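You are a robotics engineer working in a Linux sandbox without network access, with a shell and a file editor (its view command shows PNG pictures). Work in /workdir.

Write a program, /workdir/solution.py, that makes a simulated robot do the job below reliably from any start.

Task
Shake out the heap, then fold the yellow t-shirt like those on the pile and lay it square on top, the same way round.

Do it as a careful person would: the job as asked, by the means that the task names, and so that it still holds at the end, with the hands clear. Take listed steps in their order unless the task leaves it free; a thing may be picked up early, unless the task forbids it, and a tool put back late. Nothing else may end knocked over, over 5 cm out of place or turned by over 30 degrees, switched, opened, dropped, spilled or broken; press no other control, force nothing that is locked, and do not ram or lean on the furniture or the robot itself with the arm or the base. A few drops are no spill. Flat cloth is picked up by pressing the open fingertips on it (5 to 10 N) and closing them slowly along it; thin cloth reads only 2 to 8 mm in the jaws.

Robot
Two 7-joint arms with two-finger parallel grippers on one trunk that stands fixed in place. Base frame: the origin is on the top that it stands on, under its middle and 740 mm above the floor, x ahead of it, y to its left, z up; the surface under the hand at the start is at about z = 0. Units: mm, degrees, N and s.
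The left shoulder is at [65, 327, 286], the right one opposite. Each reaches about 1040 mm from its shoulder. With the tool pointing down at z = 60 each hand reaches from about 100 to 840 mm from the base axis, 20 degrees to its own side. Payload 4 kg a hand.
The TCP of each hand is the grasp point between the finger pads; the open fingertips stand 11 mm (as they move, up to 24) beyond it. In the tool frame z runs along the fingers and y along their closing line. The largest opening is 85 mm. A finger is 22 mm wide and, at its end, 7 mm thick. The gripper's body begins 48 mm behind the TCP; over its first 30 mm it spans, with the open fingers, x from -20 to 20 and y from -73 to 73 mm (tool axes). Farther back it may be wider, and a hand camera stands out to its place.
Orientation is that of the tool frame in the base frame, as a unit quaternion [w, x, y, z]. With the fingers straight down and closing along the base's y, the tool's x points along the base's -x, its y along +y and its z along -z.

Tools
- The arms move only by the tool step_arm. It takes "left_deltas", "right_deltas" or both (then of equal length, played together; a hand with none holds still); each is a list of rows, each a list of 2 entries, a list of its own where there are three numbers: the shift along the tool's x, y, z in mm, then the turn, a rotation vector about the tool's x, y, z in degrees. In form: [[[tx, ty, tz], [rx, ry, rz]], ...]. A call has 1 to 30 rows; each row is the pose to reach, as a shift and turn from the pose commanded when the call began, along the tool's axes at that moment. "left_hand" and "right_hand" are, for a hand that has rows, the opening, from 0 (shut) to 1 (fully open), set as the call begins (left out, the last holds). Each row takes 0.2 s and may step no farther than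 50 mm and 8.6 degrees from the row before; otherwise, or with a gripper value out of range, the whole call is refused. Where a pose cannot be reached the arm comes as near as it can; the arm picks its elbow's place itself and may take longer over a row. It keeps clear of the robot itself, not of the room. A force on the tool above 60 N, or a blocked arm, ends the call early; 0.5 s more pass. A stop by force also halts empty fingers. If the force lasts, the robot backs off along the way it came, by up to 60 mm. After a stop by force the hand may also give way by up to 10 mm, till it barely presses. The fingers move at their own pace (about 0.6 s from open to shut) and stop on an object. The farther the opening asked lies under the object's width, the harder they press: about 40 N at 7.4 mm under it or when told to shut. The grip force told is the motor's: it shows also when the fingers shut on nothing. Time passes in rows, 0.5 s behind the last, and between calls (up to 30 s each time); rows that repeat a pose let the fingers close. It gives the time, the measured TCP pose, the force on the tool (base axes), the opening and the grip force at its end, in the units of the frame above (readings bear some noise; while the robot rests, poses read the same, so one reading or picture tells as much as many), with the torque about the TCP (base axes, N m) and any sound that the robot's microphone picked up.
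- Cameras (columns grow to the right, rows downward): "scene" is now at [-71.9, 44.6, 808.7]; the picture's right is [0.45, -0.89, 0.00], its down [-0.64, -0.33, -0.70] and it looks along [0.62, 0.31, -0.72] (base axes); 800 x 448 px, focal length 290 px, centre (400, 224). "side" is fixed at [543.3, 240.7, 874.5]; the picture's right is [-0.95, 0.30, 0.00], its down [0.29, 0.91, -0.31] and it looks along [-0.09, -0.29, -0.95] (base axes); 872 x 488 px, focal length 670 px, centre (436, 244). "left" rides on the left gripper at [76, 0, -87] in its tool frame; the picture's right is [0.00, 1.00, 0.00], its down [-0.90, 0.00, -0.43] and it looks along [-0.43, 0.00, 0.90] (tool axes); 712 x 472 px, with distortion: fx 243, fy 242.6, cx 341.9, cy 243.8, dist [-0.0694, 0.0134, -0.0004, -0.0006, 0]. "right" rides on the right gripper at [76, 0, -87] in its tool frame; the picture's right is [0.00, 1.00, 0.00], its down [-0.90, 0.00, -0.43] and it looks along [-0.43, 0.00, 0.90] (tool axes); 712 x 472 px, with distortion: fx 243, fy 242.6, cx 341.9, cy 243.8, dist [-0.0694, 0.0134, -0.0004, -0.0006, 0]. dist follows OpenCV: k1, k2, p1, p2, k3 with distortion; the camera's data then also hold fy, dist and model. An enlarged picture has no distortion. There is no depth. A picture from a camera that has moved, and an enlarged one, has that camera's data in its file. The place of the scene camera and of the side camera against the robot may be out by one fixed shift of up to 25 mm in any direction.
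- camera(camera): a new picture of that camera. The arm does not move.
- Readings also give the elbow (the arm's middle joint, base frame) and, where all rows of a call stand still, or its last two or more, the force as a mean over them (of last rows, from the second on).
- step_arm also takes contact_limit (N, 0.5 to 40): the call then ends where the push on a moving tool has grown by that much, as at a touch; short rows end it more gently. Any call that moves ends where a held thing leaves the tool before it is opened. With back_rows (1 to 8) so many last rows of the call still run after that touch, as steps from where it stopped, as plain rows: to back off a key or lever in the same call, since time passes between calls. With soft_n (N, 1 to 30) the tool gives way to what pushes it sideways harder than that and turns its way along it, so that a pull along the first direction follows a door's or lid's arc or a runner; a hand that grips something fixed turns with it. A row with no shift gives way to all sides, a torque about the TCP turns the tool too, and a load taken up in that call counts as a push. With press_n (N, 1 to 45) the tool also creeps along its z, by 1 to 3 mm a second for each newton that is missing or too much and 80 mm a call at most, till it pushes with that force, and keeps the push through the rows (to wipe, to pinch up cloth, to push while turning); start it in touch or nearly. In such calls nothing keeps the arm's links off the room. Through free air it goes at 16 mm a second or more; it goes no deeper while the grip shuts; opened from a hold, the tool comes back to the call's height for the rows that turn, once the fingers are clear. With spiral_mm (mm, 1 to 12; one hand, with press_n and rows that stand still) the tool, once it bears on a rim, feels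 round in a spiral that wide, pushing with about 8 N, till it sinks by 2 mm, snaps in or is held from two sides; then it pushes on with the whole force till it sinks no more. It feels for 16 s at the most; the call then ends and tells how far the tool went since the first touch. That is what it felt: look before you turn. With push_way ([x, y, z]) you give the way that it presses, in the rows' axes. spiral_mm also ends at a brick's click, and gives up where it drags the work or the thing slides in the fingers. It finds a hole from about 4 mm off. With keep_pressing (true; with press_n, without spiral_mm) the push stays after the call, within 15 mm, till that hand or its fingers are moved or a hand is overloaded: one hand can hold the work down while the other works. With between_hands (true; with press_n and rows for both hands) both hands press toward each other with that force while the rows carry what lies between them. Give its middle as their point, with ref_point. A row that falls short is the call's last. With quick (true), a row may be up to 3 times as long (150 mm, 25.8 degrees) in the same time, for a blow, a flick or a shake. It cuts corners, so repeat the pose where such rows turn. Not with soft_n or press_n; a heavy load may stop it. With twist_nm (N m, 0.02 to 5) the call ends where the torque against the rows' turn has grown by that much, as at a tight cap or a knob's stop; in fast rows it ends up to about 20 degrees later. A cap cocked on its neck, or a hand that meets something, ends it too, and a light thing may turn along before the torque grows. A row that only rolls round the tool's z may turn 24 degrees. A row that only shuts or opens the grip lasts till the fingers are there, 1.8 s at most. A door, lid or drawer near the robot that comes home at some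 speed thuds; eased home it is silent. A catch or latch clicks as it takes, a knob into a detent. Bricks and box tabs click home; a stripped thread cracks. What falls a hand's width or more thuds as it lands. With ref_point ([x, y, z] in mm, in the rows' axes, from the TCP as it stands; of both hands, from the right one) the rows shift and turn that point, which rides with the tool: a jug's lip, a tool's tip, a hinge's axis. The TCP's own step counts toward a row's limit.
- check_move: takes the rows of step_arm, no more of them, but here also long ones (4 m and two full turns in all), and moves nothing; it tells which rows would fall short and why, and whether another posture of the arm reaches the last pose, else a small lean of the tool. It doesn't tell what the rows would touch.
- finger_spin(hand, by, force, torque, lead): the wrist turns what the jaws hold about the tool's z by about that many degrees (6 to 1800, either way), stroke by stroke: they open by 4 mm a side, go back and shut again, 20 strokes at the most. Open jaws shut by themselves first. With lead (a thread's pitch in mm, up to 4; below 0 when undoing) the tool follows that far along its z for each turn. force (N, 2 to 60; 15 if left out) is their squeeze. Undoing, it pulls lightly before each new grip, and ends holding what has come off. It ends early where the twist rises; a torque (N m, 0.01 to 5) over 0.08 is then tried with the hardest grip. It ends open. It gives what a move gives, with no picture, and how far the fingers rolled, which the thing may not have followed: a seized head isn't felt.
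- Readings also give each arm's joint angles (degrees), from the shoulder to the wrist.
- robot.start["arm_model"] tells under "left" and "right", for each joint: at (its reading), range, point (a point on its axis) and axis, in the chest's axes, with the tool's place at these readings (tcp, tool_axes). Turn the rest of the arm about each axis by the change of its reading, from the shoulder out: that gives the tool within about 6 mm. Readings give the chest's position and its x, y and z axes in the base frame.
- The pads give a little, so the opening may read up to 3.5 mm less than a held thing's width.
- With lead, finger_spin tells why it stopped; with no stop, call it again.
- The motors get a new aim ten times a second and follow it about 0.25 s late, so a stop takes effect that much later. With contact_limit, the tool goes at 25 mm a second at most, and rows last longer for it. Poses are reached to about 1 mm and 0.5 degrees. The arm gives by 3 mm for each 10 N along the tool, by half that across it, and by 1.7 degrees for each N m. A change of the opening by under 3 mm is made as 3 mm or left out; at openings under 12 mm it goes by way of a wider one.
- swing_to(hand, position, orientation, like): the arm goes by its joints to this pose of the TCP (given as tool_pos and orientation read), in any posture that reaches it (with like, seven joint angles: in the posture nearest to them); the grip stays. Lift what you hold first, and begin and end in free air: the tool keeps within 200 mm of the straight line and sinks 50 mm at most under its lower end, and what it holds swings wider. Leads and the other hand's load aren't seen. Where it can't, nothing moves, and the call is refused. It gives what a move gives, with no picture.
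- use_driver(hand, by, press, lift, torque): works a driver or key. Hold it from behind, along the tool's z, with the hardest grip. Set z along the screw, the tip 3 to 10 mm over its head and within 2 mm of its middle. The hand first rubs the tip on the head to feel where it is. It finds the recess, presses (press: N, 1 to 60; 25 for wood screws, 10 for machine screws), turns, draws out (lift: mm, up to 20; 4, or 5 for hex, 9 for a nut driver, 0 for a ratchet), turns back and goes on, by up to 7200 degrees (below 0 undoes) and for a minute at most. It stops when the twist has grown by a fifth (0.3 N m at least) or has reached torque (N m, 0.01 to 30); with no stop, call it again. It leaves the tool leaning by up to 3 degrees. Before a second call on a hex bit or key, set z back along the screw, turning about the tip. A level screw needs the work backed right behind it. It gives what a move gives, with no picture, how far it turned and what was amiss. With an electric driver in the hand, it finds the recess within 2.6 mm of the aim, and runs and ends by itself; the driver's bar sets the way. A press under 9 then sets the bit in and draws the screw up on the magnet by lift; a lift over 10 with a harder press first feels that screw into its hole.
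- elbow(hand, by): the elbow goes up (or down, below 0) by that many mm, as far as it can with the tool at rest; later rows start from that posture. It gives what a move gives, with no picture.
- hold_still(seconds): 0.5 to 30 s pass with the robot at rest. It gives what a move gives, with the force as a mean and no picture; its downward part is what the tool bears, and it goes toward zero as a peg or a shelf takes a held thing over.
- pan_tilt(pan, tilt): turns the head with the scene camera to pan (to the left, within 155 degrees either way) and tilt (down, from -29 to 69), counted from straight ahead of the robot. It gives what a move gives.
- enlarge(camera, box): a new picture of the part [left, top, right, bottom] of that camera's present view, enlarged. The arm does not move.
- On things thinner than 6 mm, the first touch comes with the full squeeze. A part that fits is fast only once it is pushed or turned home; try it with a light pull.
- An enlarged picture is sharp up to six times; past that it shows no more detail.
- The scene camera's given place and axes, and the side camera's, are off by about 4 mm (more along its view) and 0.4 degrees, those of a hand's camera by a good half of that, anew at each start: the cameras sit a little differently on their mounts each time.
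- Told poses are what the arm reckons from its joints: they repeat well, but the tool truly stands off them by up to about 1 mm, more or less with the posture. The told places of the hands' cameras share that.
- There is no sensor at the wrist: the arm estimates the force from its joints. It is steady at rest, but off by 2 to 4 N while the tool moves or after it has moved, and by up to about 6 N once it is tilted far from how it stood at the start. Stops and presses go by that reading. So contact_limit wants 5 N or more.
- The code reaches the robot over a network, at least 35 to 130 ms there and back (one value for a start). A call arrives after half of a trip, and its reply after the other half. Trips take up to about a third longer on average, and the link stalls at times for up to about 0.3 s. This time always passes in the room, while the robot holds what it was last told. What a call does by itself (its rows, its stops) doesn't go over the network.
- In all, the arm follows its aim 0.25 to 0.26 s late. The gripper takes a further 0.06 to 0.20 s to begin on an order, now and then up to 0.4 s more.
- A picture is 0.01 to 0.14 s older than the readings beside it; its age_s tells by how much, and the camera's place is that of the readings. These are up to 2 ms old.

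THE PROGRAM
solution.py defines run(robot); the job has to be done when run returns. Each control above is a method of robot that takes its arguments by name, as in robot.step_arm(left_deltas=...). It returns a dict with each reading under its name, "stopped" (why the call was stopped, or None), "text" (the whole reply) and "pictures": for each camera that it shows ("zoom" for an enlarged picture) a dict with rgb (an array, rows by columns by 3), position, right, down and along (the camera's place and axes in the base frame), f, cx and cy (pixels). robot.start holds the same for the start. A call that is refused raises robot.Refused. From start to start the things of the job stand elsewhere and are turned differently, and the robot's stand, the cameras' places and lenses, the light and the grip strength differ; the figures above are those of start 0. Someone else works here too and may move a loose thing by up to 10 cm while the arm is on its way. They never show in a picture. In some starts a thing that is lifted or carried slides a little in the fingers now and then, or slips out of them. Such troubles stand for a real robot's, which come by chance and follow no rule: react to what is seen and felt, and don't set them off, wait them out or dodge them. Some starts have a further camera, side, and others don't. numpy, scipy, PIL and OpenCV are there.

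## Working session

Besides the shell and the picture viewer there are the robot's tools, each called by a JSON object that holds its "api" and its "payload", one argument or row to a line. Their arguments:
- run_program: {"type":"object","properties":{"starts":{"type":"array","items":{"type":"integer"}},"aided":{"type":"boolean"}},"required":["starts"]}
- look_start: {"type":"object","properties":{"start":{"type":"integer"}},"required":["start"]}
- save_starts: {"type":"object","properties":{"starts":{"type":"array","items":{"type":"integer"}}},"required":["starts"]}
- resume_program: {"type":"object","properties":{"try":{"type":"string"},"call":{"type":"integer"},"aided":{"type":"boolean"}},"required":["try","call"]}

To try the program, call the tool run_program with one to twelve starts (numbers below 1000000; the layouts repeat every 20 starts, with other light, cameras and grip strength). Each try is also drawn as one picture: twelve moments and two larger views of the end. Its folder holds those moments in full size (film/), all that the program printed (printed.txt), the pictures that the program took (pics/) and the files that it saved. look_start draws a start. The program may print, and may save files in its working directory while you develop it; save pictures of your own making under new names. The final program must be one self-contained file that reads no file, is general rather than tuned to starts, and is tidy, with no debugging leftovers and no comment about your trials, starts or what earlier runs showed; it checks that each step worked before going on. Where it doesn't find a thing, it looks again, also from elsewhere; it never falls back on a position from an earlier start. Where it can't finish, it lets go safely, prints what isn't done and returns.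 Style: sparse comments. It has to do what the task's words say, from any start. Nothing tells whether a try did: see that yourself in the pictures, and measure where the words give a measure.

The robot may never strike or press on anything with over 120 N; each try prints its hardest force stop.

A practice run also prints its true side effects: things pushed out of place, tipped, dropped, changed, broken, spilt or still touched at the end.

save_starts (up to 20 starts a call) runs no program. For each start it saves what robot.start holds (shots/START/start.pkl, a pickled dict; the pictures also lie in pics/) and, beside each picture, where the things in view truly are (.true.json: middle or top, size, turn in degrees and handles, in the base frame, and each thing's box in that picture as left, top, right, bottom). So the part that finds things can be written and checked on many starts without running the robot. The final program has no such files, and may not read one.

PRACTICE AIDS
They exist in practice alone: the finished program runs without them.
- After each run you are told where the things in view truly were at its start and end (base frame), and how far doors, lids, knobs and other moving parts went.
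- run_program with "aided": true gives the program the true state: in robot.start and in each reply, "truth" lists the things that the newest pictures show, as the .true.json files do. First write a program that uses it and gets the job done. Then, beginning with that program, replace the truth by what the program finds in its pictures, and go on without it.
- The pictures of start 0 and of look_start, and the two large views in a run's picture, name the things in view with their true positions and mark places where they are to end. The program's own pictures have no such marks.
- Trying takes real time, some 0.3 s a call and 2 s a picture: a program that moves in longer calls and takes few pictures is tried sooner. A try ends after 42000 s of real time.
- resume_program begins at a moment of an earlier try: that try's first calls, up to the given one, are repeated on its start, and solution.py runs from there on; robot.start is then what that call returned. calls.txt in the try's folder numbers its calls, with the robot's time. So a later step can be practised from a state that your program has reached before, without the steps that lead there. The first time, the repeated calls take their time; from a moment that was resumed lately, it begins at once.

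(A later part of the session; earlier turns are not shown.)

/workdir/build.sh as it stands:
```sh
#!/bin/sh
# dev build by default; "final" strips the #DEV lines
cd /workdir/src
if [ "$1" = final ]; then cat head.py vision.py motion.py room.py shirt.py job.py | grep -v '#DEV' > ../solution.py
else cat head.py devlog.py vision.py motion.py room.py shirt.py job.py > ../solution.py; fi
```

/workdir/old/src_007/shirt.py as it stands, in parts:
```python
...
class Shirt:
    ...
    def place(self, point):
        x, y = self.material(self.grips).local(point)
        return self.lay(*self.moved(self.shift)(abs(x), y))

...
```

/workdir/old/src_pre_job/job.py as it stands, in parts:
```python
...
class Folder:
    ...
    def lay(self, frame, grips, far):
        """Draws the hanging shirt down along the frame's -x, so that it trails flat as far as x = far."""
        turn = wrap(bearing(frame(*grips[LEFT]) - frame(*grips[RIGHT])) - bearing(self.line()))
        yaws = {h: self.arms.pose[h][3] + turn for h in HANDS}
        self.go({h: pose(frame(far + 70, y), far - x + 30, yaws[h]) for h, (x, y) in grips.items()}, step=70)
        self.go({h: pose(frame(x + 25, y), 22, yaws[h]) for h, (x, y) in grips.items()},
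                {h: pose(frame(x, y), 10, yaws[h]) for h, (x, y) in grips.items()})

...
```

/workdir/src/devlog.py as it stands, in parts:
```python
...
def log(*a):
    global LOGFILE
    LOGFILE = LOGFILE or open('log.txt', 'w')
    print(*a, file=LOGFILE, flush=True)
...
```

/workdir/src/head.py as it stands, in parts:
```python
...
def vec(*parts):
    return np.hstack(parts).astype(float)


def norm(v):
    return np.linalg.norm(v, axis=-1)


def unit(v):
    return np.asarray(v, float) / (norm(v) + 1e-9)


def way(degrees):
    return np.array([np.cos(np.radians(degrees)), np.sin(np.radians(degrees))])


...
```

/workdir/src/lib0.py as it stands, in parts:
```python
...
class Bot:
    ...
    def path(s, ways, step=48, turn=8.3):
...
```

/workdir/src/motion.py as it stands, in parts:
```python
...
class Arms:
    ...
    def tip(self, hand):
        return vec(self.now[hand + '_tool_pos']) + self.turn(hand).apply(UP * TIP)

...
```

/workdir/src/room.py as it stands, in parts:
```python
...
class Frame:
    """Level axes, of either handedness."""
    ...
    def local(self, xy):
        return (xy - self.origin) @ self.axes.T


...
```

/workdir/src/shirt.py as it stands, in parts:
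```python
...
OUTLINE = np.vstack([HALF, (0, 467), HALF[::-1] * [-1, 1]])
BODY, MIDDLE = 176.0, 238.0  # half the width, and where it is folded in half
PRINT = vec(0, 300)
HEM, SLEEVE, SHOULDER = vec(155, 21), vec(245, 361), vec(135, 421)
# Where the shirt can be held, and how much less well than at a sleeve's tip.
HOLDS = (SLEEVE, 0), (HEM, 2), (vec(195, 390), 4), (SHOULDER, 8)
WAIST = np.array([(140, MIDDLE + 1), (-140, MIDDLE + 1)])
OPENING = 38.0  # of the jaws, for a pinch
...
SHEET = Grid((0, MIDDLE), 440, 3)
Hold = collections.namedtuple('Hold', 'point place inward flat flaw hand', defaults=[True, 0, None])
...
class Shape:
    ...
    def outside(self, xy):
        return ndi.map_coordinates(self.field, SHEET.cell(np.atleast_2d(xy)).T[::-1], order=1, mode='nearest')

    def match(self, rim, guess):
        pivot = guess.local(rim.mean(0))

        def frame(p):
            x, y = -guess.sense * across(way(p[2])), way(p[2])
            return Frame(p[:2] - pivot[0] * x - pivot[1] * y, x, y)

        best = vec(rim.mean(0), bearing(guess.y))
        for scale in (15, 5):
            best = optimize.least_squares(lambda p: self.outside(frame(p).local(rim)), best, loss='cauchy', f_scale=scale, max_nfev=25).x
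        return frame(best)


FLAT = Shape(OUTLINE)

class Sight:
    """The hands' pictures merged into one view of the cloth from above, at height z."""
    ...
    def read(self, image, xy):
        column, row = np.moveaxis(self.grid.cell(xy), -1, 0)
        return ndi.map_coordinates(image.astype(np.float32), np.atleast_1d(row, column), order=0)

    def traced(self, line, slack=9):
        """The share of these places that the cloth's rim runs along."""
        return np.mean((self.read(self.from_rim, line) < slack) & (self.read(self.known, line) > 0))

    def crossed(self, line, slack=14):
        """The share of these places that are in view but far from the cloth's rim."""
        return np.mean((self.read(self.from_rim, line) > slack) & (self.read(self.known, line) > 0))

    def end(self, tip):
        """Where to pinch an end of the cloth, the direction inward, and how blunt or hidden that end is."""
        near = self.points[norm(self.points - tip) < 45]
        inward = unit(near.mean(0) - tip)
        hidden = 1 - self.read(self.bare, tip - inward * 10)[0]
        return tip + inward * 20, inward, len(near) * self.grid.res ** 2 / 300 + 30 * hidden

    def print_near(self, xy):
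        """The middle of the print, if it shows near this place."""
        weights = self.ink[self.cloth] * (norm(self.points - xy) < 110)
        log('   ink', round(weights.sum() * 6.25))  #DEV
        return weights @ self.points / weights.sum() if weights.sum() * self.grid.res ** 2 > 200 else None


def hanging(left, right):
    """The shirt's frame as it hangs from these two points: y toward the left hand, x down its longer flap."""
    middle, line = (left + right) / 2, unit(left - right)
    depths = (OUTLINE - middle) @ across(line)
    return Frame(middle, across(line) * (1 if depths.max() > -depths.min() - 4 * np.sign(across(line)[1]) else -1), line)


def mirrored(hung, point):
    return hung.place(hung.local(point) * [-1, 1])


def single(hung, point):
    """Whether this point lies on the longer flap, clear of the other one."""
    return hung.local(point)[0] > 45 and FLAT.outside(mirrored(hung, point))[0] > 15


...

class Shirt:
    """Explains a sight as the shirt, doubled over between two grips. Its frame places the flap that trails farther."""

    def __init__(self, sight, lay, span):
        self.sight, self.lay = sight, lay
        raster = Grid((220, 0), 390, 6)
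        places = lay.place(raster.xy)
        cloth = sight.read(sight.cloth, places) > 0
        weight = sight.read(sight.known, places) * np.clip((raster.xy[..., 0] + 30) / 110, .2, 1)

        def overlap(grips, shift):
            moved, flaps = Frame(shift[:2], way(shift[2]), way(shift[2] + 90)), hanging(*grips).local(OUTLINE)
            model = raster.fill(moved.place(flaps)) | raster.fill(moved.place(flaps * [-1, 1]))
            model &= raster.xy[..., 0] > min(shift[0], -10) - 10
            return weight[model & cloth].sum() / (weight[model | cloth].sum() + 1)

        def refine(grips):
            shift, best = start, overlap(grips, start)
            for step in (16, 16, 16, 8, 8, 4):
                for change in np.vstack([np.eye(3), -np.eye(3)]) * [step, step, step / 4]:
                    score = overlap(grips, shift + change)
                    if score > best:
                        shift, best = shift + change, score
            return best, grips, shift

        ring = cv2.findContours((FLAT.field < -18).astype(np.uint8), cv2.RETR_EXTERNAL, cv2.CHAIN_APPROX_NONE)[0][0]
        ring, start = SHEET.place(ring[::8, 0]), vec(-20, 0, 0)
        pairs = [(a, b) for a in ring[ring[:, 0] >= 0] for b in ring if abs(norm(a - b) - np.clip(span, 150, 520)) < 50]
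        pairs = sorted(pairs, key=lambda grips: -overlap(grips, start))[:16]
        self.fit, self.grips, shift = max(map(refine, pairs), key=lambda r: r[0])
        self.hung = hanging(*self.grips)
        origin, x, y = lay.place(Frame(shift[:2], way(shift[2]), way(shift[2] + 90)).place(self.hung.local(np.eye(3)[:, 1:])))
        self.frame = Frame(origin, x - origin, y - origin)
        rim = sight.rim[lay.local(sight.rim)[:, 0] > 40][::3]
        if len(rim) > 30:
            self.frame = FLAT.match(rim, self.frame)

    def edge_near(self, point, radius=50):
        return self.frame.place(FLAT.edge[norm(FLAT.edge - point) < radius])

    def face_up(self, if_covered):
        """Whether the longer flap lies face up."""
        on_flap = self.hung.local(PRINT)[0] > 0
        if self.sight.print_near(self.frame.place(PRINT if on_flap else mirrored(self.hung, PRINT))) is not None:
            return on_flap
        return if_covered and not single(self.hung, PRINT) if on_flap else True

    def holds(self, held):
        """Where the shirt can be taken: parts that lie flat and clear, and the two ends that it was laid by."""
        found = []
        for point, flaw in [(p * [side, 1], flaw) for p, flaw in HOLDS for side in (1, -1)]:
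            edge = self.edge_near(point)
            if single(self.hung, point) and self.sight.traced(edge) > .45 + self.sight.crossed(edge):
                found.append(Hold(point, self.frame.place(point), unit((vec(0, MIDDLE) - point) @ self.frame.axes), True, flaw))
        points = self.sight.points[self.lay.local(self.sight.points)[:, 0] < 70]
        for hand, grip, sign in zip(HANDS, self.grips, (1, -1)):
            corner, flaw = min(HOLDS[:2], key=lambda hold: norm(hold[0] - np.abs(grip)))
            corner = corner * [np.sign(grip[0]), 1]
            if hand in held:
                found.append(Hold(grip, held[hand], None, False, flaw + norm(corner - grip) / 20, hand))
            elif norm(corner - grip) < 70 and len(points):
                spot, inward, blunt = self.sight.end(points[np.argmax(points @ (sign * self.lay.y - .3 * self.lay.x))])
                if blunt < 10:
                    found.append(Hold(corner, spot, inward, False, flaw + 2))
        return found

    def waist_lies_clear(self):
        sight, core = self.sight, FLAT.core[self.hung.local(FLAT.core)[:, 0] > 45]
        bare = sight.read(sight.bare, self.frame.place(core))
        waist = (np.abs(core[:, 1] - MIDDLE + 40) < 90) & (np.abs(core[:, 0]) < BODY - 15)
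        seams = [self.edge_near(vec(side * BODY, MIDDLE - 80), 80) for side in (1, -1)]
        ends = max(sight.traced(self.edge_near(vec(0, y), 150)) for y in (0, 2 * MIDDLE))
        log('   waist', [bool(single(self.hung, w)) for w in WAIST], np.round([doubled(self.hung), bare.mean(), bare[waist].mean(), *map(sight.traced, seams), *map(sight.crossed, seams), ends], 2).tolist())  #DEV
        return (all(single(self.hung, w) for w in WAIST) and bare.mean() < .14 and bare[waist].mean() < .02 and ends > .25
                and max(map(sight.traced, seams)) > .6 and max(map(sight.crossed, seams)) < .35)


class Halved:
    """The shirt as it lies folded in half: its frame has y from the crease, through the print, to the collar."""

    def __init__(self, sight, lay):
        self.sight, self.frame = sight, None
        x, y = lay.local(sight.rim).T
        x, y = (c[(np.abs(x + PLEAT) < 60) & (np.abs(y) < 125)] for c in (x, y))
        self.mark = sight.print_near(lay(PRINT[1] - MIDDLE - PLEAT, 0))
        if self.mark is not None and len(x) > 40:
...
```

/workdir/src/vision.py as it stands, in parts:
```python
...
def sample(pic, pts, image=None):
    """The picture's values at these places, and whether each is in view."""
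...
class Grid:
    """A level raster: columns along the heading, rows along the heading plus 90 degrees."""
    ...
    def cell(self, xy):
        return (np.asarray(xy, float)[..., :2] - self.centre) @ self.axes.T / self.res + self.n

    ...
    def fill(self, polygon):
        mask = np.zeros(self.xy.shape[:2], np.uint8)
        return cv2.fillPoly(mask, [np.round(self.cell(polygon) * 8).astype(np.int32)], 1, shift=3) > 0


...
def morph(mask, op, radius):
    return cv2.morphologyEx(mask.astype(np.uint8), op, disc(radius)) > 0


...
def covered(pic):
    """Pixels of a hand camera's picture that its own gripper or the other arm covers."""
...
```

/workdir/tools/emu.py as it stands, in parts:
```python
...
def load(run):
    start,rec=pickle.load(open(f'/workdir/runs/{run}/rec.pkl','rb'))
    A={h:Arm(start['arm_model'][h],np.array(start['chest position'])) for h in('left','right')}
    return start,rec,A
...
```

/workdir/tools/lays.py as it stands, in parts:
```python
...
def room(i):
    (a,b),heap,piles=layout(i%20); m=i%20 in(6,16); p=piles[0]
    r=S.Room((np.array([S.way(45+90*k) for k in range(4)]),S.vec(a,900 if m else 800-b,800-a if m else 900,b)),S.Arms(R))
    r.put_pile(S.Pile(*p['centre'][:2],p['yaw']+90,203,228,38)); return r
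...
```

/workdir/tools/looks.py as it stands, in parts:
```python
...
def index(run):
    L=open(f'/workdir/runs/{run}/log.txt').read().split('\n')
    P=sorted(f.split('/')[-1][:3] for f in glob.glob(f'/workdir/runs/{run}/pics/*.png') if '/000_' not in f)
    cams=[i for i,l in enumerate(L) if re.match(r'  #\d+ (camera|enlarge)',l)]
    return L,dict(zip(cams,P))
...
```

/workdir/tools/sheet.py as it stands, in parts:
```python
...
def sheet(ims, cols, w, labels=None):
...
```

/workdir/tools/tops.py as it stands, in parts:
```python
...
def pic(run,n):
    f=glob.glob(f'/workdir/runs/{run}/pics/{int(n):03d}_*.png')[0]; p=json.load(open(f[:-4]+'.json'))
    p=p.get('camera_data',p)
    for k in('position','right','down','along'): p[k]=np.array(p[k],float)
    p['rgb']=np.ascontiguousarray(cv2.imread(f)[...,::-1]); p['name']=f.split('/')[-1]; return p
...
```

```bash
cd /workdir && python3 - <<'E'
p='src/shirt.py'; s=open(p).read()
a=s.index('class Shirt:'); b=s.index('class Halved:')
s=s[:a]+'''class Shirt:
    """Explains a sight as the shirt, doubled over between two grips. Its frame places the flap that trails farther."""

    def __init__(self, sight, lay, span, meant=None):
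        self.sight, self.lay = sight, lay
        raster = Grid((220, 0), 390, 6)
        places = lay.place(raster.xy)
        cloth = sight.read(sight.cloth, places) > 0
        weight = sight.read(sight.known, places) * np.clip((raster.xy[..., 0] + 30) / 110, .2, 1)

        def overlap(grips, shift):
            moved, flaps = Frame(shift[:2], way(shift[2]), way(shift[2] + 90)), hanging(*grips).local(OUTLINE)
            model = raster.fill(moved.place(flaps)) | raster.fill(moved.place(flaps * [-1, 1]))
            model &= raster.xy[..., 0] > min(shift[0], -10) - 10
            return weight[model & cloth].sum() / (weight[model | cloth].sum() + 1)

        def refine(grips):
            shift, best = start, overlap(grips, start)
            for step in (16, 16, 16, 8, 8, 4):
                for change in np.vstack([np.eye(3), -np.eye(3)]) * [step, step, step / 4]:
                    score = overlap(grips, shift + change)
                    if score > best:
                        shift, best = shift + change, score
            return best, grips, shift

        ring = cv2.findContours((FLAT.field < -18).astype(np.uint8), cv2.RETR_EXTERNAL, cv2.CHAIN_APPROX_NONE)[0][0]
        ring, start = SHEET.place(ring[::8, 0]), vec(-20, 0, 0)
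        pairs = [(a, b) for a in ring[ring[:, 0] >= 0] for b in ring if abs(norm(a - b) - np.clip(span, 150, 520)) < 50]
        pairs = sorted(pairs, key=lambda grips: -overlap(grips, start))[:16] + ([meant] if meant else [])
        self.fit, self.grips, shift = max(map(refine, pairs), key=lambda r: r[0] + .05 * (r[1] is meant))
        self.hung, moved = hanging(*self.grips), Frame(shift[:2], way(shift[2]), way(shift[2] + 90))
        flaps = [lay.place(moved.place(self.hung.local(np.eye(3)[:, 1:]) * [side, 1])) for side in (1, -1)]
        self.flaps = [Frame(origin, x - origin, y - origin) for origin, x, y in flaps]
        rim = sight.rim[lay.local(sight.rim)[:, 0] > 40][::3]
        if len(rim) > 30:
            self.flaps = FLAT.match(rim, self.flaps, np.array(self.grips))
        self.frame = self.flaps[0]

    def trails(self, point):
        return self.hung.local(point)[0] > 0

    def flap(self, point):
        return self.flaps[0 if self.trails(point) else 1]

    def edge_near(self, point, radius=50):
        return self.flap(point).place(FLAT.edge[norm(FLAT.edge - point) < radius])

    def neckline(self):
        """How clearly the deep neckline of the shirt's front shows."""
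        sight, frame = self.sight, self.flap(NECK)
        seams = ndi.maximum_filter(np.clip(sight.rough, 0, .02), 3) * morph(sight.cloth, cv2.MORPH_ERODE, 2)
        seams = seams - np.median(seams[sight.cloth])
        arc, shifts = way(np.linspace(198, 342, 30)).T, Grid(NECK, 45, 3).xy.reshape(-1, 1, 2)
        arcs = [(arc * size) @ [way(turn), way(turn + 90)] for size in ((62, 64), (70, 62), (78, 60)) for turn in (-12, 0, 12)]
        return max(sight.read(seams, frame.place(shifts + arc)).reshape(-1, 6, 5).mean(2).min(1).max() for arc in arcs)

    def face_up(self, expected=None):
        """Whether the longer flap lies face up."""
        log('   neck', round(self.neckline() * 1000, 1))  #DEV
        if self.sight.print_near(self.flap(PRINT).place(PRINT)) is not None:
            return self.trails(PRINT)
        if self.neckline() > .0085:
            return self.trails(NECK)
        if single(self.hung, PRINT) and self.sight.read(self.sight.cloth, self.flap(PRINT).place(PRINT))[0]:
            return not self.trails(PRINT)
        return not self.trails(NECK) if expected is None else expected

    def holds(self, held):
        """Where the shirt can be taken: parts that lie flat and clear, and the two ends that it was laid by."""
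        found = []
        for point, flaw in [(p * [side, 1], flaw) for p, flaw in HOLDS for side in (1, -1)]:
            edge, flap = self.edge_near(point), self.flap(point)
            if single(self.hung, point) and self.sight.traced(edge) > .45 + self.sight.crossed(edge):
                found.append(Hold(point, flap.place(point), unit((vec(0, MIDDLE) - point) @ flap.axes), True, flaw + 3 * (not self.trails(point))))
        points = self.sight.points[self.lay.local(self.sight.points)[:, 0] < 70]
        for hand, grip, sign in zip(HANDS, self.grips, (1, -1)):
            corner = min(HEM, SLEEVE, key=lambda corner: norm(corner - np.abs(grip))) * [np.sign(grip[0]), 1]
            if hand in held:
                found.append(Hold(grip, held[hand], None, False, norm(corner - grip) / 30, hand))
            elif norm(corner - grip) < 70 and len(points):
                spot, inward, blunt = self.sight.end(points[np.argmax(points @ (sign * self.lay.y - .3 * self.lay.x))])
                if blunt < 10:
                    found.append(Hold(corner, spot, inward, False, 7))
        return found

    def waist_lies_clear(self):
        sight, core = self.sight, FLAT.core[self.hung.local(FLAT.core)[:, 0] > 45]
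        bare = sight.read(sight.bare, self.frame.place(core))
        waist = (np.abs(core[:, 1] - MIDDLE + 40) < 90) & (np.abs(core[:, 0]) < BODY - 15)
        seams = [self.frame.place(np.linspace((side * BODY, 70), (side * BODY, MIDDLE), 50)) for side in (1, -1)]
        ends = max(sight.traced(self.frame.place(FLAT.edge[norm(FLAT.edge - (0, y)) < 150])) for y in (0, 2 * MIDDLE))
        free = all(self.trails(w) and single(self.hung, w, 10, -10) for w in WAIST)
        log('   waist', free, np.round([bare.mean(), bare[waist].mean(), *map(sight.traced, seams), *map(sight.crossed, seams), ends], 2).tolist())  #DEV
        return (free and self.fit > .85 and bare.mean() < .14 and bare[waist].mean() < .04 and ends > .25
                and max(map(sight.traced, seams)) > .5)


'''+s[b:]
a=s.index('    def match(self, rim, guess):'); b=s.index('FLAT = Shape')
s=s[:a]+'''    def match(self, rim, flaps, hinge):
        """Moves two flaps, joined loosely at the hinge's points, until their common outline runs along the rim."""
        pivot = rim.mean(0)

        def moved(p):
            turns = [np.array([way(a), way(a + 90)]) for a in p[4:]]
            return [Frame((f.origin - pivot) @ turn + pivot + shift, *f.axes @ turn) for f, turn, shift in zip(flaps, turns, (p[:2], p[2:4]))]

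        def misfit(p):
            a, b = moved(p)
            return vec(np.minimum(self.outside(a.local(rim)), self.outside(b.local(rim))), *[*(a.place(hinge) - b.place(hinge)) / 3] * 12)

        best = np.full(6, .1)
        for scale in (15, 5):
            best = optimize.least_squares(misfit, best, loss='cauchy', f_scale=scale, x_scale=10, max_nfev=30).x
        return moved(best)


'''+s[b:]
a=s.index('def mirrored('); b=s.index('class Shirt:')
s=s[:a]+'''def single(hung, point, from_crease=45, from_flap=15):
    """Whether this point lies clear of the crease and of the other flap."""
    x, y = hung.local(point)
    return abs(x) > from_crease and FLAT.outside(hung(-x, y))[0] > from_flap


'''+s[b:]
s=s.replace("PRINT = vec(0, 300)","PRINT, NECK = vec(0, 300), vec(0, 470)")
s=s.replace('''# Where the shirt can be held, and how much less well than at a sleeve's tip.
HOLDS = (SLEEVE, 0), (HEM, 2), (vec(195, 390), 4), (SHOULDER, 8)
WAIST = np.array([(140, MIDDLE + 1), (-140, MIDDLE + 1)])''','''# Where the shirt can be held, and how poor a hold that is.
HOLDS = (ARM, 0), (HEM, 1), (SLEEVE, 2), (vec(155, 75), 5), (SHOULDER, 6)
WAIST = np.array([(140, MIDDLE + 3), (-140, MIDDLE + 3)])''')
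s=s.replace("HEM, SLEEVE, SHOULDER = vec(155, 21), vec(245, 361), vec(135, 421)","HEM, SLEEVE, ARM, SHOULDER = vec(155, 21), vec(245, 361), vec(200, 387), vec(135, 421)")
open(p,'w').write(s)
E
./build.sh; cat > tools/fits.py <<'E'
"draws the shirt fit on real lays"
import sys,time,pickle; sys.path[:0]=['/workdir','/workdir/tools']
from lays import *; import cv2; from sheet import sheet
def draw(pics,s,sh,res=2.2):
    f=sh.lay; g=S.Grid((190,0),360,res); pl=f.origin+g.xy@f.axes
    best=np.full(pl.shape[:2],np.inf); im=np.zeros(pl.shape[:2]+(3,),np.uint8)
    for p in pics:
        P=np.dstack([pl,np.full(pl.shape[:2],3)]); rgb,seen=S.sample(p,P); seen&=S.sample(p,P,S.covered(p))[0]==0; a=S.norm(pl-p['position'][:2]); k=seen&(a<best); best[k]=a[k]; im[k]=rgb[k][:,::-1]
    im[s.read(s.known,pl)==0]//=2; px=lambda q:g.cell(f.local(q)).astype(np.int32)
    E=S.FLAT.edge; d=sh.hung.local(E)[:,0]
    for q in px(sh.flaps[0].place(E[d>0])): cv2.circle(im,tuple(q.tolist()),0,(0,0,255),-1)
    for q in px(sh.flaps[1].place(E[d<=0])): cv2.circle(im,tuple(q.tolist()),0,(255,0,0),-1)
    for h in sh.holds({}): cv2.drawMarker(im,tuple(px(h.place).tolist()),(0,0,0) if h.flat else (255,0,255),markerSize=9)
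    if sh.waist_lies_clear():
        for w in S.WAIST: cv2.circle(im,tuple(px(sh.frame.place(w)).tolist()),4,(0,160,0),-1)
    return im
def one(c):
    run,ns,o,x,y,sp,t=c; pics=[pic(run,n) for n in ns]; f=S.Frame(o,x,y); r=room(int(run[9:]))
    msgs=[]; S.log=lambda *a: msgs.append(' '.join(map(str,a)).strip())
    s=S.Sight(pics,r,f(190,0),3); sh=S.Shirt(s,f,sp); up=sh.face_up(); im=draw(pics,s,sh)
    return im,f'{run[9:]}/{ns[0]} f{sh.fit:.2f} n{msgs[0][5:]} i{msgs[1][4:]} U{up:d}'
if __name__=='__main__':
    from multiprocessing import Pool
    R=Pool(4).map(one,pickle.load(open('/workdir/tools/cases.pkl','rb')))
    cv2.imwrite('/workdir/v/a.png',sheet([r[0] for r in R],6,327,[r[1] for r in R]))
E
nproc; time python3 tools/fits.py
```

```text
2
real	0m8.536s
user	0m15.442s
sys	0m0.513s
```

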